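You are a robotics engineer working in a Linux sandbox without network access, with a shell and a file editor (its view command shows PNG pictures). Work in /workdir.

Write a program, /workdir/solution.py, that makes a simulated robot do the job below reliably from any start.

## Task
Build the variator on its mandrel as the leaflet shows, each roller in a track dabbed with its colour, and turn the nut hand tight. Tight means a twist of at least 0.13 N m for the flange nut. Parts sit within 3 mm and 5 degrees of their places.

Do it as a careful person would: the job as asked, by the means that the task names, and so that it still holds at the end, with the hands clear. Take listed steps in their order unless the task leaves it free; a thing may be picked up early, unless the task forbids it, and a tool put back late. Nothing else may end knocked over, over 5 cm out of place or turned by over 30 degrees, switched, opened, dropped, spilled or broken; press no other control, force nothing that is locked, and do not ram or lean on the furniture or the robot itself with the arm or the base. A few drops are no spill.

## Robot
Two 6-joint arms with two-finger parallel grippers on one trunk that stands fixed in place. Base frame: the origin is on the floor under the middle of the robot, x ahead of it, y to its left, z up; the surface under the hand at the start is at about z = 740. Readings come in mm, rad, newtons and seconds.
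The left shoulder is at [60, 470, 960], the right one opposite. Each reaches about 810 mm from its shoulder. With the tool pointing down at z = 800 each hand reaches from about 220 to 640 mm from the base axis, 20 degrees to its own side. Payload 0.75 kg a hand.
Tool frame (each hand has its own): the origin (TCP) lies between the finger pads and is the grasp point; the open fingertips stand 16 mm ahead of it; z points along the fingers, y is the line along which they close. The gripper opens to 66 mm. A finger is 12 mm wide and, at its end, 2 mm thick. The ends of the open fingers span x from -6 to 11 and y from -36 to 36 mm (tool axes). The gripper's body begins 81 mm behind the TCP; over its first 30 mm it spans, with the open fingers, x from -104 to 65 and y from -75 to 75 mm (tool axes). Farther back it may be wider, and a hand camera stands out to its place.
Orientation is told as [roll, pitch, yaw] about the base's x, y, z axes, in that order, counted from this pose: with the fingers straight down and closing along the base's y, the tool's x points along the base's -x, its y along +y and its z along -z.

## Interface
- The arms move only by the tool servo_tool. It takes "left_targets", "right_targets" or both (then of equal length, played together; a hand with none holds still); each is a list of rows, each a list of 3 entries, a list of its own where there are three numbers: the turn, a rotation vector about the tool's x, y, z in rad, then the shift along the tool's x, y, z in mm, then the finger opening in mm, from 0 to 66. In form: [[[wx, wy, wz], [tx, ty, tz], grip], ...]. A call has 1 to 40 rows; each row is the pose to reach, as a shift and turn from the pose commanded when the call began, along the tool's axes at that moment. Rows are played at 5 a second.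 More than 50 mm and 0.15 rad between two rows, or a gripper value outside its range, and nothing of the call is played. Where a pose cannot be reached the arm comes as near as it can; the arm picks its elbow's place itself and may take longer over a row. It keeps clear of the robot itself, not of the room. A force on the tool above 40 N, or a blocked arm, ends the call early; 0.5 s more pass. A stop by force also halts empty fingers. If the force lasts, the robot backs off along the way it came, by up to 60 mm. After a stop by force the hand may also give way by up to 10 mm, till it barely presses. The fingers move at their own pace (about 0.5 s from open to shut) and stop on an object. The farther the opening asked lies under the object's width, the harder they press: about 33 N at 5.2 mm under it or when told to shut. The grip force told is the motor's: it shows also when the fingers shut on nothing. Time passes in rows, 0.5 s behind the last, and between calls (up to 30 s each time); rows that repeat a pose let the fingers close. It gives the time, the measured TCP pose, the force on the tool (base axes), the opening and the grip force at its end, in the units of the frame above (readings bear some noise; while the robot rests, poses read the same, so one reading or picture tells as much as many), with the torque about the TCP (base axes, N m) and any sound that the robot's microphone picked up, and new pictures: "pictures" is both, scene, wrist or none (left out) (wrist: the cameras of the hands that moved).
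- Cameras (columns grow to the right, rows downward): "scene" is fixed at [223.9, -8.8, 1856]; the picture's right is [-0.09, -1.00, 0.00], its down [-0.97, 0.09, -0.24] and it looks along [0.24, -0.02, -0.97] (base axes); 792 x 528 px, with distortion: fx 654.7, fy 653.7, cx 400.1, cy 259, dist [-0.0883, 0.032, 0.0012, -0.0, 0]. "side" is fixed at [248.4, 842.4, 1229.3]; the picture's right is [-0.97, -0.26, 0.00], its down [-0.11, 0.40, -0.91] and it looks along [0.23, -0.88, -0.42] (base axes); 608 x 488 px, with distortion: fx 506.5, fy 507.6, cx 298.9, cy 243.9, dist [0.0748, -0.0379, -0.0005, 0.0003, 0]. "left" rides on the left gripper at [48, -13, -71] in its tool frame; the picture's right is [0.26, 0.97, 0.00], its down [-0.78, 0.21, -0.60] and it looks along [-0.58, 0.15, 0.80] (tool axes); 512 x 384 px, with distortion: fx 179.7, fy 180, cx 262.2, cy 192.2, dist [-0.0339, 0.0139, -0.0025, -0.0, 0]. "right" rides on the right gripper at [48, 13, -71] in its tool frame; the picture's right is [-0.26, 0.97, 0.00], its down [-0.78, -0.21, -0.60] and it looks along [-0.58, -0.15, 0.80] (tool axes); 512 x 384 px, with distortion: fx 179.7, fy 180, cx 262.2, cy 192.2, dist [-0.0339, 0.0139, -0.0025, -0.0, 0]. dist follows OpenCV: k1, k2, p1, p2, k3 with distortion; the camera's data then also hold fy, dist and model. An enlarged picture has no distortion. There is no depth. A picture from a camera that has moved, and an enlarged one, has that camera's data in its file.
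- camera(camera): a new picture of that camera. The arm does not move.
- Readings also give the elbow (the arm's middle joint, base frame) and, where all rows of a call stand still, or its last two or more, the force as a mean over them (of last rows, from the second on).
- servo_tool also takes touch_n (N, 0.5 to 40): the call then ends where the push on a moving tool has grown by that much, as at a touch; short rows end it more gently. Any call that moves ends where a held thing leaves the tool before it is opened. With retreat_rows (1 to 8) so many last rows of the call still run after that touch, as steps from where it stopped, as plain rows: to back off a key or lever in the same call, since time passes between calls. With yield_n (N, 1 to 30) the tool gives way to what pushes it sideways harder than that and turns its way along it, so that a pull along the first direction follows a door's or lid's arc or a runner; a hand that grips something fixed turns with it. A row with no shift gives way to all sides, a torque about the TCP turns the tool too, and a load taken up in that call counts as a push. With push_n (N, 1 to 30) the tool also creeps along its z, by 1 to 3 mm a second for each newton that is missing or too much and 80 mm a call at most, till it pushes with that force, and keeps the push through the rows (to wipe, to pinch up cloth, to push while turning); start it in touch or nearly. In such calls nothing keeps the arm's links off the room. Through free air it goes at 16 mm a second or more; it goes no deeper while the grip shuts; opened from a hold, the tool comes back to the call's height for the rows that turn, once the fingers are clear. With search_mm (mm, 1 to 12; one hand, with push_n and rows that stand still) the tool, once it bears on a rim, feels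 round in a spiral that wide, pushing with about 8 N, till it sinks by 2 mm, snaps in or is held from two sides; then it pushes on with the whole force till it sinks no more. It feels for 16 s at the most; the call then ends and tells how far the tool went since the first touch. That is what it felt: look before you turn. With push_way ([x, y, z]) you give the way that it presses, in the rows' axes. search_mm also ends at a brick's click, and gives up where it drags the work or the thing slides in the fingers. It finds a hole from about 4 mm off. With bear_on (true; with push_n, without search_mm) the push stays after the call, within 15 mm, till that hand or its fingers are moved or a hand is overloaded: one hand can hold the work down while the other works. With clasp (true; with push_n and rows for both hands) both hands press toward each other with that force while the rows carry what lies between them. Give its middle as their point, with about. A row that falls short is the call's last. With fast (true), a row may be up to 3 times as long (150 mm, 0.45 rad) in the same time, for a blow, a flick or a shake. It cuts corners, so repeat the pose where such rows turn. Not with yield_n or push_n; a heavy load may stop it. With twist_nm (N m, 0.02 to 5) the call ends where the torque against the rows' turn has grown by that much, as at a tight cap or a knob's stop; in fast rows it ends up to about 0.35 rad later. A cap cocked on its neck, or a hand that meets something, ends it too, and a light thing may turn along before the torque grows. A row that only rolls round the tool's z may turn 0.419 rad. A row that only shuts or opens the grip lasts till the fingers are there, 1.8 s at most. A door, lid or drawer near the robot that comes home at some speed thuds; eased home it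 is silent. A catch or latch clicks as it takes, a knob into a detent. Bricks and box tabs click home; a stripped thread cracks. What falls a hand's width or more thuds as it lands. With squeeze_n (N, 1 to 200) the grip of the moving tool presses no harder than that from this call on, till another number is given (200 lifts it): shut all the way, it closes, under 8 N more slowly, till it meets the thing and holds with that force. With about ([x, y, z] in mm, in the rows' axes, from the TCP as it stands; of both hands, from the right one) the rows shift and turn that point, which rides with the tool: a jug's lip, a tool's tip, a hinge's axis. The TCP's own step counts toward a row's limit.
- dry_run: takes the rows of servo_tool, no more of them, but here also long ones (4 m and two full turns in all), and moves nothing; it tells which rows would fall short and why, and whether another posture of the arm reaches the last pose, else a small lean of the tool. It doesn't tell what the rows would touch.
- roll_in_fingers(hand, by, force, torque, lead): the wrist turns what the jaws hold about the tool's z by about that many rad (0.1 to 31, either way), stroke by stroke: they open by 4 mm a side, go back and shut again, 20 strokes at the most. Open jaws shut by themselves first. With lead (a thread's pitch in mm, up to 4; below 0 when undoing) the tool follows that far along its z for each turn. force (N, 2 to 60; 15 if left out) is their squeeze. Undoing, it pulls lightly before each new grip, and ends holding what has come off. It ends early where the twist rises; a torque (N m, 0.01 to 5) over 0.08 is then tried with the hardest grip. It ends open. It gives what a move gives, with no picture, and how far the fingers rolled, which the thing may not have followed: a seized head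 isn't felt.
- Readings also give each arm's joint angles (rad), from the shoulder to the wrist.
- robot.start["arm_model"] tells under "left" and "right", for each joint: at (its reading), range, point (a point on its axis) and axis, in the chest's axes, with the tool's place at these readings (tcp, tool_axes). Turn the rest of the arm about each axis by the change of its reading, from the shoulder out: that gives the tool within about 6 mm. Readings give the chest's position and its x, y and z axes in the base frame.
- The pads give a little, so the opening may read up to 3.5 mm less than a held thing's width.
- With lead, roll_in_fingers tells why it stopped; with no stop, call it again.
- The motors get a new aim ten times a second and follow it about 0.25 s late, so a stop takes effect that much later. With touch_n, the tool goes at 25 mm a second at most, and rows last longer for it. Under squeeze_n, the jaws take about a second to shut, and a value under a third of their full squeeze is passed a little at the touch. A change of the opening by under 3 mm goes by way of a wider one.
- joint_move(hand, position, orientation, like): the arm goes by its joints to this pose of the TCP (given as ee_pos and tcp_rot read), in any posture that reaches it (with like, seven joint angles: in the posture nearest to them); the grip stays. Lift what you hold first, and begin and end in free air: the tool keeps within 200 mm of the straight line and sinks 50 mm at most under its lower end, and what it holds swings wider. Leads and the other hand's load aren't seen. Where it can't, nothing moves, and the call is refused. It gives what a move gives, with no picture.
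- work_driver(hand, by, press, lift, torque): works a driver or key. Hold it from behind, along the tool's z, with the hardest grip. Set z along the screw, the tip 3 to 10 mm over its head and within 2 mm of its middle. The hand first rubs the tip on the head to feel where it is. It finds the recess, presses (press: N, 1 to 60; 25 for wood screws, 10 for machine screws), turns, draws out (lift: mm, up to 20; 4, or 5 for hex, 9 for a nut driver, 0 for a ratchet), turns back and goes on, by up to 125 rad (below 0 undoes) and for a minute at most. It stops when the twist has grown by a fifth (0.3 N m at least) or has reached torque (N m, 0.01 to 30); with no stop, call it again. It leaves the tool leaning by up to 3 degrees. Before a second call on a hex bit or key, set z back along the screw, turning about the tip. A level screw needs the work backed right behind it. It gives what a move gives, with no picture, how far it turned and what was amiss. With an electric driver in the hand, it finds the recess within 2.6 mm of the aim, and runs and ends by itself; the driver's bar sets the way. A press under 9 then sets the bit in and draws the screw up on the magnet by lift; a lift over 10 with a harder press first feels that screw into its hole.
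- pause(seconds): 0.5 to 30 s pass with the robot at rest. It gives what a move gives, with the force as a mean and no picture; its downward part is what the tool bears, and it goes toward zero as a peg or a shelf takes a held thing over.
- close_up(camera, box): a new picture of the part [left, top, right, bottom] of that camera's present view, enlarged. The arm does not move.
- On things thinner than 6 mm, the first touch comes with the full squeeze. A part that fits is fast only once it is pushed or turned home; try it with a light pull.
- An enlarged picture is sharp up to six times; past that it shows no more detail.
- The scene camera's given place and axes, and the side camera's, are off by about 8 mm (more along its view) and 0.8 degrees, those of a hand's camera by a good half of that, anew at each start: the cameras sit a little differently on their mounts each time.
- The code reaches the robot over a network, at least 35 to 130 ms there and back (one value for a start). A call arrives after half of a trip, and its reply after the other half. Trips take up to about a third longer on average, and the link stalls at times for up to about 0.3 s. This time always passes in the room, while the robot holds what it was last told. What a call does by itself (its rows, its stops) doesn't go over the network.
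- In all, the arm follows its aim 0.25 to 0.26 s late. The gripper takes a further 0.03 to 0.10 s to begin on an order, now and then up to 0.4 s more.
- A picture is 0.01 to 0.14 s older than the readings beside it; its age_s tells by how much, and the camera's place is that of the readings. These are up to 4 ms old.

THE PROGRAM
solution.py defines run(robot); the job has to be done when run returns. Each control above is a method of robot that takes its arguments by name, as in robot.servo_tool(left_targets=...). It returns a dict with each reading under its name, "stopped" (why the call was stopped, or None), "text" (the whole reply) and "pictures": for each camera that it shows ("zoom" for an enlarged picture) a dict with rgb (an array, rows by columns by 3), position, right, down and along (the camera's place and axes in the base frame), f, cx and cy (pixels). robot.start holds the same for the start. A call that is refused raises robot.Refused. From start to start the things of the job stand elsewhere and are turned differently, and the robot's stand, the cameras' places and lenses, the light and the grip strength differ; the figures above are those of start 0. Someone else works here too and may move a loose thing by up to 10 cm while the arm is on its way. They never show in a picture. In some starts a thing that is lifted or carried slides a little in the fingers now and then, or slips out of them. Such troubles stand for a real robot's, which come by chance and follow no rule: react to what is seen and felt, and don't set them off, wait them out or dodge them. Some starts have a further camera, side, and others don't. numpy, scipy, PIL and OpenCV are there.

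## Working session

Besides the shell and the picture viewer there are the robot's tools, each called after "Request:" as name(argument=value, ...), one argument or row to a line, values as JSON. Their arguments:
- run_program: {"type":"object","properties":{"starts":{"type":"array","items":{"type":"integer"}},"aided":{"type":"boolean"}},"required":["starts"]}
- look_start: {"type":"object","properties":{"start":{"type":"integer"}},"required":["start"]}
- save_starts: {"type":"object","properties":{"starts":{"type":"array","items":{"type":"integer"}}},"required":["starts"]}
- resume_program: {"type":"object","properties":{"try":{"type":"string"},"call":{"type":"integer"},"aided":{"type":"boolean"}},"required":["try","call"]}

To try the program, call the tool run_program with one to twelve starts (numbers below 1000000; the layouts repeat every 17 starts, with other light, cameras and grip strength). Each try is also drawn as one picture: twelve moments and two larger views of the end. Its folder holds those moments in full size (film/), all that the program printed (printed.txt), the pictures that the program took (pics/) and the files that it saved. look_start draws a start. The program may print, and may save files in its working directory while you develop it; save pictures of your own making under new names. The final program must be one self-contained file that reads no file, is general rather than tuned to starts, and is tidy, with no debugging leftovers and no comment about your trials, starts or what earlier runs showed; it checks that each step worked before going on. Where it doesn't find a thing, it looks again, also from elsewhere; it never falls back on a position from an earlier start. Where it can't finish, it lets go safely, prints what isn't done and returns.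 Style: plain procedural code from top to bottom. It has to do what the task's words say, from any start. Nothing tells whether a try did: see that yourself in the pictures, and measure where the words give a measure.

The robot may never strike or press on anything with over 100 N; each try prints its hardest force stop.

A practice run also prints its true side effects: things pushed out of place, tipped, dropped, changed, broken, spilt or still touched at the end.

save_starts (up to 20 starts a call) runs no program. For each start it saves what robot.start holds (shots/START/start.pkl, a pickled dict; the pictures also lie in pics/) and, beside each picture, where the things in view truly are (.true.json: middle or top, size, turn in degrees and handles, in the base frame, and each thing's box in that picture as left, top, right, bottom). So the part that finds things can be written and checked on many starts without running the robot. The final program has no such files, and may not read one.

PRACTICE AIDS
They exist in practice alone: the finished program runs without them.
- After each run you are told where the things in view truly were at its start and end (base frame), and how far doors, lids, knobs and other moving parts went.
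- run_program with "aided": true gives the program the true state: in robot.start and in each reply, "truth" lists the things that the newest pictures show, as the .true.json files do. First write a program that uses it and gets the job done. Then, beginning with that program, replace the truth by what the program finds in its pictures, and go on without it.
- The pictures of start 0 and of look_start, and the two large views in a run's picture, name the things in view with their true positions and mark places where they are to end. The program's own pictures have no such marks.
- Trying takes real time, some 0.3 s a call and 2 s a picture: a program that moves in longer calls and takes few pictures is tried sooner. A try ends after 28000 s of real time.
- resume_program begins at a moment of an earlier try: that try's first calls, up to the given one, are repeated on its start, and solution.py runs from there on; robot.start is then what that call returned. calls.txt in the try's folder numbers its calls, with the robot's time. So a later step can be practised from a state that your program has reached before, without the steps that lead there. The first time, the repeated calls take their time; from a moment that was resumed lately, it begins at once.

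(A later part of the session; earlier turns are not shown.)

```bash
cd /workdir; cat dev/i_do.py
```

```text
# ---------------------------------------------------------------- watching the parts and the work

def alike(k, poses, T):
    """Of the poses and those that look the same for a kind of part, the one nearest to T."""
    poses = (np.reshape(poses, (-1, 1, 4, 4)) @ k["same"]).reshape(-1, 4, 4)
    best = poses[np.linalg.norm(mismatch(T, poses, k["shape"]["middle"]) * [1, 1, 1, 20, 20, 20], axis=1).argmin()]
    return best @ pose(R=rz(yaw_of(inv(best) @ T))) if k["round"] else best


def apart(part, T):
    """By how many mm a pose differs from the one believed for a part."""
    return np.linalg.norm(mismatch(part["T"], T, part["shape"]["middle"]) * [1, 1, 1, 25, 25, 25])


def see_loose(h, part):
    """Looks at a part that lies under the hand and corrects its pose; gives by how much."""
    k, X = part["kind"], middle_of(part)
    v = look(h, X, k["shape"]["radius"] + 12)
    score, T = match([v], k, [part["T"]], 8, others(part))
    if score < 0.62:
        score, T = max((score, T), match([v], k, rest_guesses(k, X), 14, others(part)), key=lambda r: r[0])
    note("loose " + k["name"], v, [(k["shape"], T)], score)  #D
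    if score < 0.48:
        part.update(T=None, last=X)
        raise Setback("the " + k["name"] + " is not where it was")
    T = alike(k, T, part["T"])
    say("  moved", mismatch(part["T"], T, k["shape"]["middle"]) * [1, 1, 1, 57, 57, 57])  #D
    change, part["T"] = apart(part, T), T
    return change


def see_held(h):
    """Looks how the part sits in the fingers; gives by how much that differs from what was believed."""
    part = ARM[h]["held"]
    k, m = part["kind"], part["shape"]
    part["T"] = here(h) @ part["in_hand"]
    v = look(h, middle_of(part), m["radius"] + 7)
    part["T"], solids = v["tool"] @ part["in_hand"], others(part)
    axes = np.kron(np.eye(2), v["tool"][:3, :3])
    belief = axes @ np.diag(1 / np.r_[1.5, 0.4, 1.5, np.radians([2, 8, 3])] ** 2) @ axes.T
    starts = [part["T"] @ pose(R=rz(np.radians(a))) for a in ((0, -5, 5) if k is GEAR else (0,))]
    score, T = best_fit([v], m, starts, solids, belief, share=0.4)
    for pivots, reach in ((np.arange(-30, 31, 5), 6), (np.arange(-105, 106, 7.5), 12)):
        if score < 0.55 or (k is SLIDER and reach < 12):
            pad = apply(v["tool"], part["grip"]["pad"])
            guesses = [nudge(G, np.r_[0, 0, 0, a * v["tool"][:3, 1]], pad) for G in starts for a in np.radians(pivots)]
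            found = [G for _, G in search(v, m, guesses, reach, solids, 3)[:6]] or starts
            better, G = best_fit([v], m, found, solids, belief / 4, share=0.4)
            if better > max(score + 0.03, 0.35 + 0.01 * min(apart(part, alike(k, G, part["T"])), 15)):
                score, T = better, G
    note("held " + k["name"], v, [(m, T)], score)  #D
    part["unseen"] = (part["unseen"] + 1) * (score < 0.35)
    if part["unseen"]:
        return 0.0
    T = alike(k, T, part["T"])
    say("  slid", mismatch(part["in_hand"], inv(v["tool"]) @ T, m["middle"]) * [1, 1, 1, 57, 57, 57], "width", ARM[h]["width"])  #D
    change = apart(part, T)
    part.update(T=T, in_hand=inv(v["tool"]) @ T)
    part["grip"] = dict(part["grip"], G=inv(part["in_hand"]))
    return change


def move_with(thing, T, riders):
    step = T @ np.linalg.inv(thing["T"])
    for t in [thing] + riders:
        t["T"] = step @ t["T"]


def move_work(T):
    """Takes the mandrel, with all that is on it, to stand at T."""
    move_with(MANDREL, T, [p for p in PARTS if p["seated"]])


def correct(v, thing, belief):
    """Fits the mandrel, the pulley face or the plate anew, and moves along what it carries; gives the score, or none if it is hidden."""
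    m, solids = thing["shape"], others(thing)
    if len(seen_edges(v, m, thing["T"], solids)[0]) < 60:
        return []
    score, T = best_fit([v], m, [thing["T"]], solids, belief, share=0)
    note("work " + thing.get("kind", dict(name="mandrel"))["name"], v, [(m, T)], score)  #D
    say("  off", mismatch(thing["T"], T, np.zeros(3)) * [1, 1, 1, 57, 57, 57])  #D
    if score > 0.45 and thing is MANDREL:
        move_work(T)
    elif score > 0.45:
        off = (T - MANDREL["T"])[:3, 3] * [1, 1, 0]
        move_work(shifted(MANDREL["T"], unit(off) * max(np.linalg.norm(off) - 0.8, 0)))
        move_with(thing, T, riders_of(thing))
    return [score]


def riders_of(part):
    return [p for p in parts_of(ROLLER if part["kind"] is PULLEY else SLIDER) if p["seated"]]


def turn_evidence(v, wheel, angles):
    """For each further turn of the pulley face or the plate, how much the edges that would move speak for it."""
    m = wheel["shape"]
    telling = np.linalg.norm(np.cross(unit(np.cross(UP, m["X"])), m["D"]), axis=1) > 0.4
    shown = [(dict(m, X=m["X"][telling], D=m["D"][telling], sides=m["sides"][:0]), wheel)]
    shown += [(p["shape"], p) for p in riders_of(wheel) if p["kind"] is SLIDER]
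    evidence, still = np.zeros(len(angles)), others(*turning_parts())
    for n, S in enumerate(wheel["T"] @ pose(R=rz(angles)) @ inv(wheel["T"])):
        for m, part in shown:
            T = S @ part["T"]
            X, D = seen_edges(v, m, T, still + [(p["shape"], S @ p["T"]) for p in turning_parts() if p is not part])
            if len(X):
                u, normals, _ = edge_lines(v, apply(T, X), D @ T[:3, :3].T)
                evidence[n] += m["step"] * (match_edges(v, u, normals, 0.7 * pixels_per_mm(v, T))[1] - 0.3).sum()
    return evidence - 10 * np.abs(angles)


def see_turn(v):
    """Finds how far the pulley face and the plate have turned on the shaft. The plate has some play on the ribs, less with a slider."""
    face, plate, angles = parts_of(PULLEY)[0], parts_of(PLATE)[0], np.radians(np.arange(-60, 60, 1.5))
    merit = turn_evidence(v, face, angles)
    if plate["seated"]:
        slack = wrap(yaw_of(plate["T"]) - yaw_of(face["T"]) + angles - angles[:, None], THIRD)
        merit = merit[:, None] + turn_evidence(v, plate, angles) - 300 * np.maximum(np.abs(slack) - (0.04 if riders_of(plate) else 0.095), 0)
    for wheel, k in zip((face, plate), np.unravel_index(merit.argmax(), merit.shape)):
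        say("  turned by", np.degrees(angles[k]), merit.max())  #D
        move_with(wheel, wheel["T"] @ pose(R=rz(angles[k])), riders_of(wheel))


def see_work(h):
    """Looks at the mandrel and what turns on it, and corrects the poses of those that are in sight."""
    v = look(h, apply(MANDREL["T"], [0, 0, 70]), 85)
    scores = correct(v, MANDREL, spread(1, 0.2, 0.03, 1))
    wheels = [p for p in parts_of(PULLEY) + parts_of(PLATE) if p["seated"]]
    if wheels:
        for wheel in wheels:
            correct(v, wheel, spread(0.6, 0.2, 0.3, 0.05))
        see_turn(v)
        for wheel in wheels:
            scores += correct(v, wheel, spread(0.4, 0.2, 0.2, 0.7))
    if max(scores, default=1) < 0.45:
        W["work in doubt"] = True
        raise Setback("the mandrel is not where it was")
    return v


def read_dabs():
    """Notes which colour each track of the seated pulley face is dabbed with."""
    face, blueness, earlier = parts_of(PULLEY)[0], np.zeros(6), []
    while np.count_nonzero(blueness) < 5 and len(earlier) < 4:
        v = see_work(go_to_see(middle_of(face), 190, earlier, 900))
        for n, a in enumerate(TRACKS):
            X = apply(face["T"] @ pose(R=rz(a)), DAB + 2.2 * np.array([(0, 0, 0), (0, 1, 0), (0, -1, 0), (0.74, 0, 0.68), (-0.74, 0, -0.68)]) + 0.2 * UP)
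            X = X[in_sight(v, X, others())]
            if len(X) > 1:
                blueness[n] += np.diff(tint(np.median(sample(v, project(v, X)[0][None])[0], 0)))[0]
    say("dabs", blueness)  #D
    face["dabs"] = ["blue" if b > np.median(blueness) else "yellow" for b in blueness]


def is_home(k, T, goal):
    miss = mismatch(goal, alike(k, T, goal), k["shape"]["middle"])
    askew = np.linalg.norm(miss[3:] if k is SLIDER else np.cross(T[:3, 2], goal[:3, 2]))
    return np.hypot(*miss[:2]) < 3 and abs(miss[2]) < 2.5 and askew < 0.11


def in_notch(T):
    """The place of a slider in the notch of the plate that is nearest to T."""
    plate = parts_of(PLATE)[0]["T"]
    return alike(SLIDER, [plate @ pose(R=rz(n * THIRD)) @ pose([44, 0, SLIDER["seat"] - PLATE["seat"]]) for n in range(3)], T)


def see_work_with(h, part, goal):
    """Looks at the work, supposing that a roller or slider lies at its goal; gives how far the pulley seems to have shifted."""
    face = parts_of(PULLEY)[0]
    before = face["T"][:3, 3]
    part.update(T=in_notch(goal) if part["kind"] is SLIDER else goal, seated=True)
    try:
        see_work(h)
    finally:
        part.update(T=None, seated=False)
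    return face["T"][:3, 3] - before


def see_seated(h, part, felt):
    """Looks whether a part has reached its seat.

    One look will do if the hand has felt it go down. Else it takes two sides, as it always does to tell the height of a slider."""
    k, m = part["kind"], part["shape"]
    goal, earlier, views, trusted = part["goal"], [here(h)], [], felt and k is not SLIDER
    for n in range(3):
        if n or not felt:
            h = go_to_see(apply(goal, m["middle"]), 130 + m["radius"], earlier)
        if is_any(k, ROLLER, SLIDER):
            shift = see_work_with(h, part, goal)
            goal, views = alike(k, goals_for(part), goal), [dict(v, T=shifted(v["T"], shift)) for v in views]
        X, solids = apply(goal, m["middle"]), others(part)
        views.insert(0, look(h, X, m["radius"] + (12 + 12 * n if felt else 35)))
        if not (n or trusted):
            continue
        shrink = int(np.clip(pixels_per_mm(views[0], goal) * 0.6, 1, 6))
        starts = [goal @ pose(R=rz(a)) for a in (0, -0.06, 0.06)]
        starts += [T for _, T in search(views[0], m, starts[:1], 2.5, solids, shrink)]
        score, T = best_fit(views[:1] if trusted else views, m, starts, solids, spread(1, 1, 0.7, 5), share=0.25)
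        say("  firm", score, mismatch(goal, T, m["middle"]) * [1, 1, 1, 57, 57, 57], [unit(X - v["T"][:3, 3]) for v in views])  #D
        if n and not (trusted and score > 0.45 and is_home(k, T, goal)):
            guesses = [L for z in np.arange(0, k["mouth"] - k["seat"] + 5, 4) for L in leaning(shifted(goal, z * UP), 0.3, X + z * UP)]
            starts = [goal] + [G for _, G in search(views[0], m, guesses, 10, solids, shrink)[:6]]
            starts += [shifted(T, z * (views[0]["T"][:3, 3] - X) / (views[0]["T"][2, 3] - X[2])) for z in (0, 4, 8)]
            other, G = best_fit(views, m, starts, solids, spread(3, 3, 8, 15), share=0.25)
            score, T = (other, G) if other > score + 0.03 else (score, T)
            part["T"] = T if score > 0.55 else None
        note("seated " + k["name"], views[0], [(m, T)], score)  #D
        say("  off", mismatch(goal, T, m["middle"]) * [1, 1, 1, 57, 57, 57])  #D
        if score > 0.45 and is_home(k, T, goal):
            return part.update(T=in_notch(T) if k is SLIDER else T, seated=True)


# ---------------------------------------------------------------- handling the parts

def rise(h, height, **options):
    return go(h, plumb(h, here(h), height)[1:], stride=15, **options)


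def descend(h, T, point, near=1.3, above=1.5, then_creep=False):
    """Brings the tool down to a pose, and tries anew where it lands too far to the side or above.

    Before creeping on, a pent-up force in the joints counts as a miss too, since it pushes the tool aside when they break loose."""
    for n in range(6):
        miss = settle(h, T, point)
        aside = np.hypot(*miss[:2]) + then_creep * 0.2 * max(np.hypot(*ARM[h]["force"][:2]) - 4, 0)
        say("  settled", miss, ARM[h]["force"])  #D
        if aside < near + 0.15 * n and -above - 0.15 * n < miss[2] < 1.5 + 0.25 * n:
            return
    if miss[2] < -above - 1.5:
        raise Setback("the hand met something on its way down")


def creep(h, point, to, guided=(0, 0), via=None):
    """Lets a point of the tool creep down toward a place till it meets something; gives how far above the place it ends.

    guided: between these heights above the place it goes on even where it is slowed."""
    arm = ARM[h]
    while True:
        at, lead = apply(here(h), point), arm["lead"]
        left = at[2] - to[2]
        way = via - at if via is not None and at[2] > via[2] + 6 else np.append((to - at)[:2], -np.clip(left, 15, 25))
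        rows = int(np.clip(left / 3 + 2, 3, 8 if left < guided[1] else 4))
        go_on(stay(h, rows, push_n=4.5, push_way=(unit(way) @ forward(h, arm["q"] + lead)[:3, :3]).tolist()))
        arm["lead"] = lead
        went = at[2] - apply(here(h), point)[2]
        say("  crept to", apply(here(h), point) - to, "force", arm["force"])  #D
        if left - went < -1.5 or went < (0.4 if guided[0] < left - went < guided[1] else 1.4 * rows - 1):
            return left - went


def close_on(h, grip):
    set_fingers(h, 0)
    say("  closed", ARM[h]["width"], "for", grip["width"])  #D
    if not (2 if "rough" in grip else grip["width"] - 4.5) < ARM[h]["width"] < grip["width"] + 2.5:
        raise Setback("the fingers did not close on the part")


def way_out(part):
    """The shift to the side that a part needs before it can be lifted past its neighbours."""
    solids = [(p["shape"], p["T"]) for p in PARTS if p is not part and p["T"] is not None and not p["seated"]]
    shifts = [np.zeros(3)] + [8 * rz(a)[:, 0] for a in np.arange(8) * np.pi / 4]
    room = [clearance(shifted(part["T"], d + np.arange(2, 30, 1.5)[:, None] * UP), part_points(part), solids, floor=False) for d in shifts]
    return shifts[0 if room[0] > 0 else np.argmax(room)]


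def pick(part, leg):
    """Takes a part up, unless a close look shows that it needs another grip."""
    h, grip = leg["hand"], leg["grip"]
    ARM[h]["grip"] = min(leg["opening"], 66)
    travel(h, within_reach(h, shifted(part["T"] @ grip["G"], 40 * UP)))
    if see_loose(h, part) > 3.5:
        return
    descend(h, part["T"] @ grip["G"], grip["pad"])
    close_on(h, grip)
    in_hand = inv(here(h)) @ part["T"]
    in_hand[1, 3] = inv(grip["G"])[1, 3]
    part.update(in_hand=in_hand, grip=grip, width=ARM[h]["width"], origin=middle_of(part), goal=None, unseen=0)
    ARM[h]["held"] = part
    aside = way_out(part)
    if aside.any():
        go(h, [joints_for(h, shifted(here(h), aside + UP))], stride=4)
    rise(h, 35)
    if "rough" not in grip:
        see_held(h)


def let_go(h, opening, height):
    part, ARM[h]["held"] = ARM[h]["held"], None
    if part:
        part.update(T=None, last=apply(here(h) @ part["in_hand"], part["shape"]["middle"]))
    set_fingers(h, opening)
    reply = follow(h, plumb(h, here(h), height)[1:], stride=15)
    if reply["stopped"]:
        get_clear()


def put_aside(part, leg):
    """Puts the held part down on the table, to be taken up another way."""
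    h, k = leg["hand"], part["kind"]
    part["goal"] = None
    travel(h, within_reach(h, shifted(leg["to"] @ inv(part["in_hand"]), 35 * UP)))
    if see_held(h) > 3.5:
        return
    point = apply(part["in_hand"], k["shape"]["middle"])
    descend(h, shifted(leg["to"] @ inv(part["in_hand"]), (leg["lift"] + 1.3) * UP), point, 2.5)
    let_go(h, leg["release"], 40)
    R = min((leg["to"][:3, :3] @ R.T for R, _ in k["rests"]), key=lambda R: -R[2, 2])
    part["T"] = resting(k["shape"], turn(np.cross(R[:, 2], UP)) @ leg["to"][:3, :3], part["last"])


def put_down(h):
    """Feels what a hand holds down onto a free spot of the table, however it hangs in the fingers."""
    part = ARM[h]["held"]
    pad, opening, options = part["grip"]["pad"], min(ARM[h]["width"] + 9, 66), []
    below = (apply(here(h), pad) - apply(here(h) @ part["in_hand"], part["shape"]["hull"]))[:, 2].max()
    for X in free_spots(part) or [part["origin"]]:
        for n, R in enumerate((here(h)[:3, :3], DOWN)):
            for T in [pose(X + below * UP - R @ pad, R) for R in rz(np.arange(12) * np.pi / 6) @ R]:
                options.append((strain(h, column(T, 60)).max() + 15 * n, T))
    options = sorted((o for o in options if o[0] < np.inf), key=lambda o: o[0])
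    if not options:
        raise Setback("no place to put the " + part["kind"]["name"] + " down")
    T = next((T for _, T in options if clearance(column(T, 60), hand_points(opening), others(part), floor=False) > 0), options[0][1])
    travel(h, shifted(T, (part["shape"]["radius"] + 10) * UP))
    creep(h, pad, apply(T, pad) - below * UP)
    let_go(h, opening, 50)
    part["goal"] = None


def lower_onto(h, part, goal, offset):
    """Lowers the held part toward its goal, aimed off by an offset outward and sideways; gives how far above the goal it stops."""
    k, m = part["kind"], part["shape"]
    foot = apply(inv(goal), np.append(apply(goal, m["middle"])[:2], apply(goal, m["hull"])[:, 2].min()))
    outward = unit((apply(goal, foot) - MANDREL["T"][:3, 3]) * [1, 1, 0] + [1e-3, 0, 0])
    offset = offset[0] * outward + offset[1] * np.cross(UP, outward)
    over, notch = shifted(goal, offset + (k["mouth"] - k["seat"] + 2.5) * UP), None
    if k is SLIDER:
        over, goal = shifted(over, -0.8 * outward), shifted(in_notch(goal), 0.5 * outward)
        notch = apply(goal, foot) + offset + 7.5 * UP
    descend(h, over @ inv(part["in_hand"]), apply(part["in_hand"], foot), 0.6 if is_any(k, ROLLER, SLIDER) else 1, 5, True)
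    return creep(h, apply(part["in_hand"], foot), apply(goal, foot), (k["drop"], k["mouth"] - k["seat"] - 5), notch)


def lookout(h, part, goal):
    """Where to hover with a part over its goal; for a slider so that neither it nor the fingers hide its rib."""
    over = shifted(goal @ inv(part["in_hand"]), rise_over(part["kind"]) * UP)
    if part["kind"] is not SLIDER:
        return within_reach(h, over)
    marks = apply(goal, [(x, y, 7.4) for x in (-5, 0, 5) for y in (-6.7, 6.7)] + [(x, y, 15.4) for x in (-1, 4, 9) for y in (-2, 2)])
    fingers, eye, in_part, rated = fingers_shape(ARM[h]["width"]), mount(h)[:3, 3], inv(part["in_hand"]), []
    for aside in [(x, y, 0) for x in (0, 8, 16, 24) for y in (0, -10, 10, -20, 20)]:
        T = within_reach(h, shifted(over, goal[:3, :3] @ aside))
        X = apply(inv(T), marks)
        covered = hidden(fingers, X, eye, -1) | hidden(part["shape"], apply(in_part, X), apply(in_part, eye), -1)
        rated.append((covered.mean() + 0.015 * np.linalg.norm(aside) + (strain(h, T) == np.inf), T))
    return min(rated, key=lambda r: r[0])[1]


def review():
    """Takes a good look at the work from above."""
    see_work(go_to_see(apply(MANDREL["T"], [0, 0, 85]), 190, [], 900))


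def fit_on(part, leg):
    """Lowers the held part onto its seat and lets it go; where it catches, tries a little to the side."""
    h, k = leg["hand"], part["kind"]
    part["goal"] = leg["to"]
    for n, offset in enumerate(((0, 0), (0, 0), (0, 0.7), (0, -0.7), (-1, 0), (1, 0), (0, 1.4), (0, -1.4))):
        travel(h, lookout(h, part, part["goal"]))
        slid = see_held(h)
        see_work(h)
        goal = part["goal"] = alike(k, goals_for(part), leg["to"])
        if part["unseen"] > 1:
            break
        if slid > 3.5 or np.linalg.norm((goal - leg["to"])[:3, 3]) > 5:
            return
        left = lower_onto(h, part, goal, offset)
        say("  left", left, "lift", leg["lift"])  #D
        if left < k["drop"] or (n > 3 and left < leg["lift"] + 1.5):
            let_go(h, leg["release"], max(40, 150 + TABLE - apply(here(h), part["grip"]["pad"])[2]))
            see_seated(h, part, True)
            if not part["seated"]:
                raise Setback("the " + k["name"] + " is not in its seat")
            return
    put_down(h)
    review()
    raise Setback("the " + k["name"] + " does not go down")


def spin(angle):
    """Turns the pulley face on its boss, so that the next place to fill comes within reach."""
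    plate = parts_of(PLATE)[0]
    part, holds = (plate, PLATE["grips"]) if plate["seated"] else (parts_of(PULLEY)[0], RIM_GRIPS)
    stroke = plan_stroke(part, holds, angle)
    h, grip = stroke["hand"], stroke["grip"]
    say("spin", h, np.degrees(stroke["angle"]), "of", np.degrees(angle))  #D
    ARM[h]["grip"] = stroke["opening"]
    travel(h, within_reach(h, shifted(part["T"] @ grip["G"], 35 * UP)))
    see_work(h)
    descend(h, part["T"] @ grip["G"], grip["pad"])
    close_on(h, grip)
    start = here(h)
    go(h, list(joints_for(h, about_shaft(np.linspace(0, stroke["angle"], int(abs(stroke["angle"]) / 0.07) + 2)[1:]) @ start)))
    spin_model(yaw_of(here(h) @ inv(start)))
    let_go(h, stroke["opening"], 35)
    see_work(h)
```

```bash
cd /workdir; cat dev/h_plan.py dev/e_world.py
```

```text
# ---------------------------------------------------------------- choosing grips, and stops on the way

LEG = 10.0
EYE = np.array([48.0, 0.0, -71.0])
COLUMN = np.array([0, 3, 7, 12, 18, 26, 36, 48, 62, 78, 95])


def column(T, rise):
    return shifted(T, np.append(COLUMN[COLUMN < rise], rise)[:, None] * UP)


def rate_grips(states, holds, floors, rise):
    """The cost for each hand, pose of a part and grip; infinite out of reach or where the hand would meet the floor."""
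    T = states[:, None] @ np.array([g["G"] for g in holds])
    corners = np.array([[(x, y, z) for x, z, half in ((-1.3, 15.2, 2), (8.7, 15.2, 2), (62, -66, 0), (-99, -97, 0), (0, -77, 76))
                         for y in (-half - g["width"] / 2 * (z > 0), half + g["width"] / 2 * (z > 0))] for g in holds])
    ok = (T[..., 2, 2] < -0.45) & (np.einsum("snj,nkj->snk", T[..., 2, :3], corners).min(2) + T[..., 2, 3] > floors[:, None])
    cost = np.full((2,) + ok.shape, np.inf)
    for i, h in enumerate(HANDS):
        cost[i][ok] = np.maximum(strain(h, T[ok]), strain(h, shifted(T[ok], rise * UP)))
    return cost


def room_to_take(part, lying, T, grip):
    """What it costs to take a part that lies so at the tool pose T, and how wide the fingers can open for it."""
    around = others(part)
    if clearance(T, hand_points(grip["width"]), around) > 0:
        for margin, cost in ((6, 0), (4, 0.5), (2.2, 1.5)):
            points, poses = hand_points(grip["width"] + 2 * margin), column(T, 40)
            if clearance(poses, points, around + [(part["shape"], lying)]) > 0:
                loose = [(p["shape"], p["T"]) for p in PARTS if p is not part and p["T"] is not None and not p["seated"]]
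                return cost + 2 * (clearance(poses, points, loose, floor=False) < 2), grip["width"] + 2 * margin
    return np.inf, None


def room_to_leave(part, T, grip, rise):
    """What it costs to let go of a part at the tool pose T, how far above it that has to be, and how wide the fingers can open."""
    around = others(part)
    for margin, cost in ((4, 0), (1.7, 0.6)):
        points = np.vstack([hand_points(grip["width"]), hand_points(grip["width"] + 2 * margin)[:-len(BODY)]])
        lift = next((z for z in range(6) if clearance(shifted(T, z * UP), points, around) > 0), None)
        if lift is not None and clearance(column(shifted(T, lift * UP), rise), points, around) > 0:
            blind = hidden(MANDREL["shape"], apply(inv(MANDREL["T"]) @ T, grip["pad"][None]), apply(inv(MANDREL["T"]) @ T, EYE), -5)[0]
            return cost + 0.3 * lift + 3 * (blind and is_any(part["kind"], ROLLER, SLIDER)), dict(lift=lift, release=grip["width"] + 2 * margin)
    return np.inf, {}


def free_spots(part):
    """Places spread over the table where a part can be put down between two grips."""
    x, y = (a.ravel() for a in np.meshgrid(np.arange(290, 620, 15.0), np.arange(-390, 440, 15.0)))
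    X, size = np.stack([x, y, 0 * x], 1), part["shape"]["radius"]
    X[:, 2] = ground(X)
    u = project(MAP, X)[0].round().astype(int)
    room = np.minimum(gaps(X + 4 * UP, others(part, *BOARDS.values()), 90, floor=False), W["table"][u[:, 1], u[:, 0]] - 8)
    for h, board in BOARDS.items():
        Y = apply(inv(board["T"]), X)[:, :2]
        edge = np.abs((np.abs(Y) - [140, 110]).max(1))
        room = np.minimum(room, np.min([edge + 10] + [np.hypot(*(Y - (x, y)).T) - r + 8 for x, y, r, _ in PEGS[h]], 0))
    spots = []
    for anchor in ((360, 0), (460, 0), (400, 170), (400, -170), (430, 330), (430, -330)):
        merit = np.minimum(room - size, 55) - 0.3 * np.hypot(x - anchor[0], y - anchor[1]) - 8 * (X[:, 2] > TABLE)
        k = np.where(room > size + 12, merit, -np.inf).argmax()
        if room[k] > size + 12 and all(np.linalg.norm(X[k] - s) > 45 for s in spots):
            spots.append(X[k])
    return spots


def stops_for(part):
    """The poses in which a part may lie on the way, those in which it may be let go, and which of the first each of the second leads to."""
    k, m = part["kind"], part["shape"]
    lying, let_go, leads, costs = [], [], [], []
    yaws = pose(R=rz(np.radians(np.arange(0, 360, 30 if len(k["rests"]) > 1 else 120))))
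    for X in free_spots(part):
        for n, (R, _) in enumerate(k["rests"]):
            tips = [turn(a * axis) for a in k["tips"] * (n == 0) if a for axis in np.vstack([np.eye(3)[:2], -np.eye(3)[:2]])]
            poses = [pose(X) @ yaws @ pose(-X) @ resting(m, tip @ R, X) for tip in [LEVEL] + tips]
            leads += [len(yaws) * len(lying) + np.arange(len(yaws))] * len(poses)
            costs += [np.full(len(yaws), 2 * (n > 0) + 5 * np.linalg.norm(rotvec(tip))) for tip in [LEVEL] + tips]
            lying.append(poses[0])
            let_go += poses
    return [np.concatenate(a) if a else None for a in (lying, let_go, leads, costs)]


def rise_over(k):
    """How far above its seat a part hovers before it is lowered."""
    return 22 + k["mouth"] - k["seat"] if is_any(k, ROLLER, SLIDER) else 156 - k["seat"]


def plan(part, goals, held=None):
    """The best way to bring a part to one of the goals; gives its first leg, with the cost of the whole.

    held: the hand and the grip, if the part is in one already."""
    direct = cheapest_way(part, goals, held, False)
    return direct if direct["cost"] < 2 * LEG else min(direct, cheapest_way(part, goals, held, True), key=lambda way: way["cost"])


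def cheapest_way(part, goals, held, with_stops):
    k = part["kind"]
    holds = k["grips"] + ([held[1]] if held else [])
    goals = (np.array(goals)[:, None] @ k["same"]).reshape(-1, 4, 4)
    starts, ends, leads, costs = part["T"][None], goals, np.zeros(0, int), np.zeros(0)
    take = rate_grips(starts, holds, np.array([TABLE]), 40)
    leave = rate_grips(goals, holds, np.full(len(goals), TABLE), rise_over(k))
    if with_stops:
        lying, let_go, leads, costs = stops_for(part)
        if lying is None:
            return dict(cost=np.inf)
        take = np.concatenate([take, rate_grips(lying, holds, ground(lying[:, :3, 3]), 40)], 1)
        leave = np.concatenate([leave, rate_grips(let_go, holds, ground(let_go[:, :3, 3]) - 3, 40)], 1)
        starts, ends = np.concatenate([starts, lying]), np.concatenate([goals, let_go])
    take += LEG + np.array([g["cost"] for g in holds])
    if held:
        take[:, 0], take[:, :, -1] = np.inf, np.inf
        take[HANDS.index(held[0]), 0, -1] = LEG
    G, checked = np.array([g["G"] for g in holds]), {}
    for _ in range(600):
        worth = np.r_[np.zeros(len(goals)), np.full(len(leads), np.inf)]
        for _ in range(4 if with_stops else 1):
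            onward = (leave + worth[:, None]).min(1)
            value = (take + onward[:, None]).min((0, 2))
            used, worth = worth, np.r_[worth[:len(goals)], value[1 + leads] + costs]
        if not np.isfinite(value[0]):
            break
        legs, s, changed = [], 0, False
        while not changed and len(legs) < 5:
            i, g = np.unravel_index((take[:, s] + onward).argmin(), onward.shape)
            e = (leave[i, :, g] + used).argmin()
            if ("take", s, g) not in checked:
                cost, checked["take", s, g] = (0, None) if held and s == 0 else room_to_take(part, starts[s], starts[s] @ G[g], holds[g])
                take[:, s, g] += cost
                changed |= cost > 0
            if ("leave", e, g) not in checked:
                T = ends[e] @ G[g]
                cost, how = room_to_leave(part, T, holds[g], rise_over(k) if e < len(goals) else 40)
                alike = [(e, g)] if e >= len(goals) else np.argwhere(np.abs((goals[:, None, :3] @ G[:, :, 2:]) - T[:3, 2:]).max((2, 3)) < 0.01)
                for e2, g2 in alike:
                    if ("leave", e2, g2) not in checked and holds[g2]["width"] == holds[g]["width"] and abs((ends[e2] @ G[g2])[:3, 1] @ T[:3, 1]) > 0.999:
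                        checked["leave", e2, g2] = how
                        leave[:, e2, g2] += cost
                changed |= cost > 0
            legs.append(dict(checked["leave", e, g], hand=HANDS[i], grip=holds[g], opening=checked["take", s, g], to=ends[e], home=e < len(goals)))
            if e < len(goals):
                break
            s = 1 + leads[e - len(goals)]
        if not changed:
            return dict(legs[0], cost=value[0], legs=legs)
    return dict(cost=np.inf)


def plan_fetch(part):
    """A rough grip from any side, just to bring a part that no proper grip can take into the open."""
    holds, X = [], apply(part["T"], part["shape"]["X"])
    X = X[X[:, 2] > X[:, 2].max() - 9]
    for R in rz(np.radians(np.arange(0, 360, 5))):
        across = X @ R[:, 1]
        a, b = (X[across * side > (across * side).max() - 0.7].mean(0) for side in (-1, 1))
        if np.ptp(across) < 50:
            cost = 0.5 * np.linalg.norm(np.cross(b - a, R[:, 1]))
            holds += grips(np.ptp(across), (a + b) / 2, 3, TILTS, R, cost=cost)
            holds += grips(np.ptp(across), (a + b) / 2 + UP, 1.5, (40, 44, 47, 49, 51, 53, 55), R, cost=cost + 3)
    holds = [dict(g, G=inv(part["T"]) @ g["G"], rough=True) for g in holds]
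    best = dict(cost=np.inf)
    if holds:
        costs = rate_grips(part["T"][None], holds, np.array([TABLE]), 40)[:, 0] + [g["cost"] for g in holds]
        for i, g in zip(*np.unravel_index(np.argsort(costs, None), costs.shape)):
            if costs[i, g] >= best["cost"]:
                break
            cost, opening = room_to_take(part, part["T"], part["T"] @ holds[g]["G"], holds[g])
            if costs[i, g] + cost < best["cost"]:
                best = dict(cost=costs[i, g] + cost, hand=HANDS[i], grip=holds[g], opening=opening, part=part)
    return best


def goals_for(part):
    """Where on the mandrel a part may go now."""
    k, M = part["kind"], MANDREL["T"]
    if not is_any(k, ROLLER, PLATE, SLIDER):
        return [M @ pose([0, 0, k["seat"]], rz(a)) for a in np.radians(np.arange(0, 120, 15) if k is PULLEY else [0])]
    face = parts_of(PULLEY)[0]
    axis = pose(np.append(face["T"][:2, 3], M[2, 3]), rz(yaw_of(face["T"])))
    if k is PLATE:
        return [pose(M[:3, 3] + k["seat"] * UP, axis[:3, :3])]
    if k is ROLLER:
        places = [axis @ pose(R=rz(a)) @ pose([31.2, 0, k["seat"]], ALONG_Y) for a, dab in zip(TRACKS, face["dabs"]) if dab == part["colour"]]
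    else:
        places = [axis @ pose(R=rz(n * THIRD)) @ pose([44, 0, k["seat"]]) for n in range(3)]
    return [T for T in places if all(np.linalg.norm(T[:3, 3] - p["T"][:3, 3]) > 15 for p in parts_of(k) if p["seated"])]


def yaw_of(T):
    return np.arctan2(T[1, 0], T[0, 0])


def about_shaft(angle):
    return pose(MANDREL["T"][:3, 3]) @ pose(R=rz(angle)) @ pose(-MANDREL["T"][:3, 3])


def turning_parts():
    return [p for p in PARTS if p["seated"] and is_any(p["kind"], PULLEY, ROLLER, PLATE, SLIDER)]


def spin_model(angle):
    for p in turning_parts():
        p["T"] = about_shaft(angle) @ p["T"]


def next_move(k):
    """The best thing to do for the parts of a kind that are not yet seated: a leg for one of them, or a turn of the pulley first."""
    waiting = sorted((p for p in parts_of(k) if not p["seated"] and p["T"] is not None), key=lambda p: -np.linalg.norm(p["T"][:2, 3] - MANDREL["T"][:2, 3]))
    if k is ROLLER:
        waiting = list({p["colour"]: p for p in waiting}.values())
    options = [dict(plan(p, goals_for(p)), part=p) for p in waiting if goals_for(p)]
    best = min(options, key=lambda o: o["cost"], default=dict(cost=np.inf))
    if is_any(k, ROLLER, SLIDER) and best["cost"] > 2 * LEG:
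        centre = MANDREL["T"][:3, 3]
        for h in HANDS:
            facing = np.arctan2(*(SHOULDER[h] - centre)[1::-1])
            angle, _ = min(((wrap(facing - np.arctan2(*(T[:3, 3] - centre)[1::-1])), n) for n, p in enumerate(waiting) for T in goals_for(p)), key=lambda a: abs(a[0]))
            if abs(angle) > 0.1 and np.linalg.norm((SHOULDER[h] - centre)[:2]) < 740:
                spin_model(angle)
                cost = min(plan(p, goals_for(p))["cost"] for p in waiting if goals_for(p)) + 0.6 * LEG
                spin_model(-angle)
                if cost < best["cost"]:
                    best = dict(cost=cost, turn=angle)
    return best if best["cost"] < np.inf else min(map(plan_fetch, waiting), key=lambda way: way["cost"])


def plan_stroke(part, holds, angle, hands=HANDS):
    """A grip with which a hand can turn a part on the shaft by as much of the angle as possible."""
    angles = np.linspace(0, angle, int(abs(angle) / 0.085) + 2)
    arcs = (about_shaft(angles) @ part["T"])[:, None] @ np.array([g["G"] for g in holds])
    options = []
    for h in hands:
        cost = np.maximum(strain(h, arcs), strain(h, shifted(arcs, 35 * UP)))
        count = np.isfinite(np.cumsum(cost, 0)).sum(0)
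        options += [(cost[:n, g].mean() - 12 * abs(angles[n - 1]) + 2 * is_parked(h), h, g, n) for g, n in enumerate(count) if n > 1]
    still = others(part, *turning_parts()) if part["kind"] is not NUT else others(part)
    for _, h, g, n in sorted(options)[:300]:
        cost, opening = room_to_take(part, part["T"], arcs[0, g], holds[g])
        if cost < np.inf and clearance(arcs[:n, g], hand_points(opening), still) > 0:
            return dict(hand=h, grip=holds[g], opening=opening, angle=angles[n - 1])
    raise Setback("no way to turn the " + part["kind"]["name"])


# ---------------------------------------------------------------- how each kind of part lies, is held and is seated

def grips(width, point, inset, tilts, axes=np.eye(3), corner=True, cost=0.0):
    """Grips that close along the y of the axes, on a point that lies inset mm from the edges of the fingertips."""
    out = []
    for tilt in np.radians(tilts):
        pad = np.array([3.74 + corner * (5 - inset) * np.clip(tilt / 0.26, -1, 1), 0, 15.19 - inset])
        R = axes @ tool_axes(0, tilt)
        out.append(dict(G=pose(point - R @ pad, R), width=width, pad=pad, cost=cost))
    return out


def kind(name, m, seat, mouth, drop, holds, rests=((np.eye(3), [0]),), spins=24, flips=False, tips=(), leans=0):
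    """seat, mouth: its heights on the mandrel when home and where it starts to enter; drop: from how far it finds its seat by itself;
    rests: the turns on which it can lie, each with the yaws that look different; tips: how far off level it may be let go;
    leans: how far off level it may lie."""
    same = pose(R=rz(np.arange(spins) * 2 * np.pi / spins))
    if flips:
        same = np.concatenate([same, same @ pose(2 * m["middle"], np.diag([1, -1, -1]))])
    return dict(name=name, shape=m, seat=seat, mouth=mouth, drop=drop, grips=[dict(g, G=S @ g["G"]) for g in holds for S in same],
                rests=rests, same=same, round=spins == 24, tips=np.radians(tips), leans=np.radians(leans))


def hub_grips(width, height, inset):
    return [g for yaw in np.radians(np.arange(0, 120, 15)) for g in grips(width, [0, 0, height], inset, TILTS, rz(yaw))]


def thin_grips(radius, height):
    return grips(2 * radius, [0, 0, height / 2], 3, TILTS) + grips(2 * radius, [0, 0, height - 0.4], 1.1, TILTS, cost=3)


TILTS = (-30, -15, 0, 15, 23, 30, 37, 44, 51, 58)
LEVEL, QUARTER = np.eye(3), np.pi / 2
ALONG_Y = np.array([[-1.0, 0, 0], [0, 0, 1], [0, 1, 0]])
SHIM = kind("copper shim", ring_shape(7.95, 16.5, 2), 60.7, 137.5, 10, thin_grips(16.5, 2))
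BOSS = kind("boss", boss_shape(), 62.7, 137.5, 6, grips(24, [0, 0, 32], 4.5, TILTS + (-60, -52, -45, 90)),
            [(LEVEL, [0]), (ALONG_Y, range(0, 180, 10))], flips=True, tips=[8])
RING = kind("red ring", ring_shape(12.63, 16.5, 3.5), 62.7, 108.7, 9, thin_grips(16.5, 3.5))
PULLEY = kind("sliding pulley face", pulley_shape(), 66.2, 108.7, 6, hub_grips(32.9, 28.8, 3.5), [(LEVEL, range(0, 120, 8))], spins=3, leans=15)
ROLLER = kind("roller", roller_shape(), 89.2, 96.5, 5.5,
              grips(14, [0, 0, 0], -1, [0], ALONG_Y, False) + grips(18, [0, 0, 0], 3, (-45, 45), cost=3),
              [(ALONG_Y, range(0, 180, 15)), (LEVEL, [0])], flips=True)
PLATE = kind("ramp plate", plate_shape(), 101, 129.8, 16, hub_grips(29.84, 15.2, 3), [(LEVEL, range(0, 120, 8))], spins=3, leans=8)
SLIDER = kind("nylon slider", slider_shape(), 96.1, 111.5, 3.2,
              [g for yaw, width, cost in ((0, 18, 0), (2, 18, 0), (1, 12.9, 1), (3, 12.9, 1))
               for height, tilts in ((11.4, range(-150, 151, 15)), (8.7, range(120, 241, 15)))
               for g in grips(width, [0, 0, height], 3, tilts, rz(yaw * QUARTER), False, cost)],
              [(R, range(0, 360, 15)) for R in (LEVEL, ry(np.pi), ry(QUARTER), ry(-QUARTER), ALONG_Y, ALONG_Y @ rz(np.pi))], spins=1, tips=[12])
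GEAR = kind("starter gear", gear_shape(), 119, 137.5, 6, grips(41.7, [0, 0, 4.8], 3, TILTS), [(LEVEL, (0, 4, 8, 12))], spins=22)
WASHER = kind("washer", ring_shape(6.8, 12.5, 2.5), 126, 137.5, 6, thin_grips(12.5, 2.5))
NUT = kind("flange nut", nut_shape(), 136.9, 140, 2.5,
           grips(17, [0, 0, 8.3], 3.5, TILTS + (-45,), rz(QUARTER))
           + grips(23, [0, 0, 1.1], 3, (-165, -150, -135, 135, 150, 165), corner=False, cost=2)
           + grips(19.4, [0, 0, 8.3], 3.5, (-105, -90, -75, -60, 60, 75, 90, 105), corner=False, cost=2),
           [(LEVEL, range(0, 60, 10)), (ry(np.radians(107)), range(0, 360, 15)), (ry(np.pi), range(0, 60, 10))], spins=6, tips=[20, 35])
KINDS = [SHIM, BOSS, RING, PULLEY, ROLLER, PLATE, SLIDER, GEAR, WASHER, NUT]
RIM_GRIPS = [g for a in np.radians(np.arange(0, 360, 15)) for side in (-QUARTER, QUARTER)
             for g in grips(3.3, rz(a) @ [53.75, 0, 33.6], 2.5, TILTS, rz(a + side))]

SPANNER_GRIPS = [g for a in np.radians(np.arange(0, 360, 10)) for g in grips(17, [0, 0, 9.4], 3.5, TILTS, rz(a))]

# Where the boards keep their parts, in the boards' frames.
STANDS = dict(left=[(SHIM, pose([-100, 70, 17])), (RING, pose([-100, -70, 17.2]))],
              right=[(GEAR, pose([45.2, -68, 15])), (WASHER, pose([106, -68, 16.5]))]
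              + [(ROLLER, pose([x, y, 18], ALONG_Y)) for x in (-104.6, -59.6) for y in (70.1, 22.1, -25.9)])
# The boards' pegs and pockets: x, y, radius and the height of the top.
PEGS = dict(left=[(-100, 70, 11, 17), (-100, -70, 14, 17), (-100, 0, 5.7, 21), (-30, 75.5, 5, 15), (30, -25, 11, 23)],
            right=[(45.2, -68, 12, 15), (106, -68, 9, 16), (42, 42, 6, 29), (-105, -76, 14, 14), (-60, -76, 14, 14), (-15, -76, 14, 14)]
            + [(x, y, 11, 12) for x in (-104.6, -59.6) for y in (70.1, 22.1, -25.9)])

# A thing whose place is not known has no pose T.
MANDREL = dict(shape=mandrel_shape(), T=None)
LEAFLET = dict(shape=leaflet_shape(), T=None)
BOARDS = {h: dict(shape=board_shape(PEGS[h]), T=None) for h in HANDS}
PARTS = [dict(kind=k, shape=k["shape"], T=None, colour=None, seated=False, last=None, goal=None)
         for k, count in zip(KINDS, (1, 1, 1, 1, 6, 1, 3, 1, 1, 1)) for _ in range(count)]
THINGS = [dict(shape=robot_shape(), T=np.eye(4)), MANDREL, LEAFLET, *BOARDS.values(), *PARTS]


def is_any(thing, *things):
    return any(thing is t for t in things)


def parts_of(k):
    return [p for p in PARTS if p["kind"] is k]


def middle_of(thing):
    return apply(thing["T"], thing["shape"]["middle"])


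def others(*but):
    """The shapes and poses of all known things but these."""
    return [(t["shape"], t["T"]) for t in THINGS if t["T"] is not None and not is_any(t, *but)]


def gaps(X, solids, most=25.0, floor=True):
    """How far each point lies from the solids and the table, up to most."""
    d = np.minimum(X[:, 2] - TABLE, most) if floor else np.full(len(X), float(most))
    for m, T in solids:
        Y = (X - T[:3, 3]) @ T[:3, :3]
        near = np.flatnonzero((np.abs(Y - m["middle"]) < m["half"] + most).all(1))
        if len(near):
            d[near] = np.minimum(d[near], distance(m, Y[near]))
    return d


def ground(X):
    """The height of the table or board under each point."""
    z = np.full(len(X), TABLE)
    for board in BOARDS.values():
        if board["T"] is not None:
            z[(np.abs(apply(inv(board["T"]), X)[:, :2]) < [140, 110]).all(1)] = TABLE + 9
    return z


def resting(m, R, X):
    """The pose of a shape, turned by R, that lies on the ground with its middle over X."""
    points = (m["hull"] - m["middle"]) @ R.T + [X[0], X[1], 0]
    return pose([X[0], X[1], (ground(points) - points[:, 2]).max()] - R @ m["middle"], R)
```

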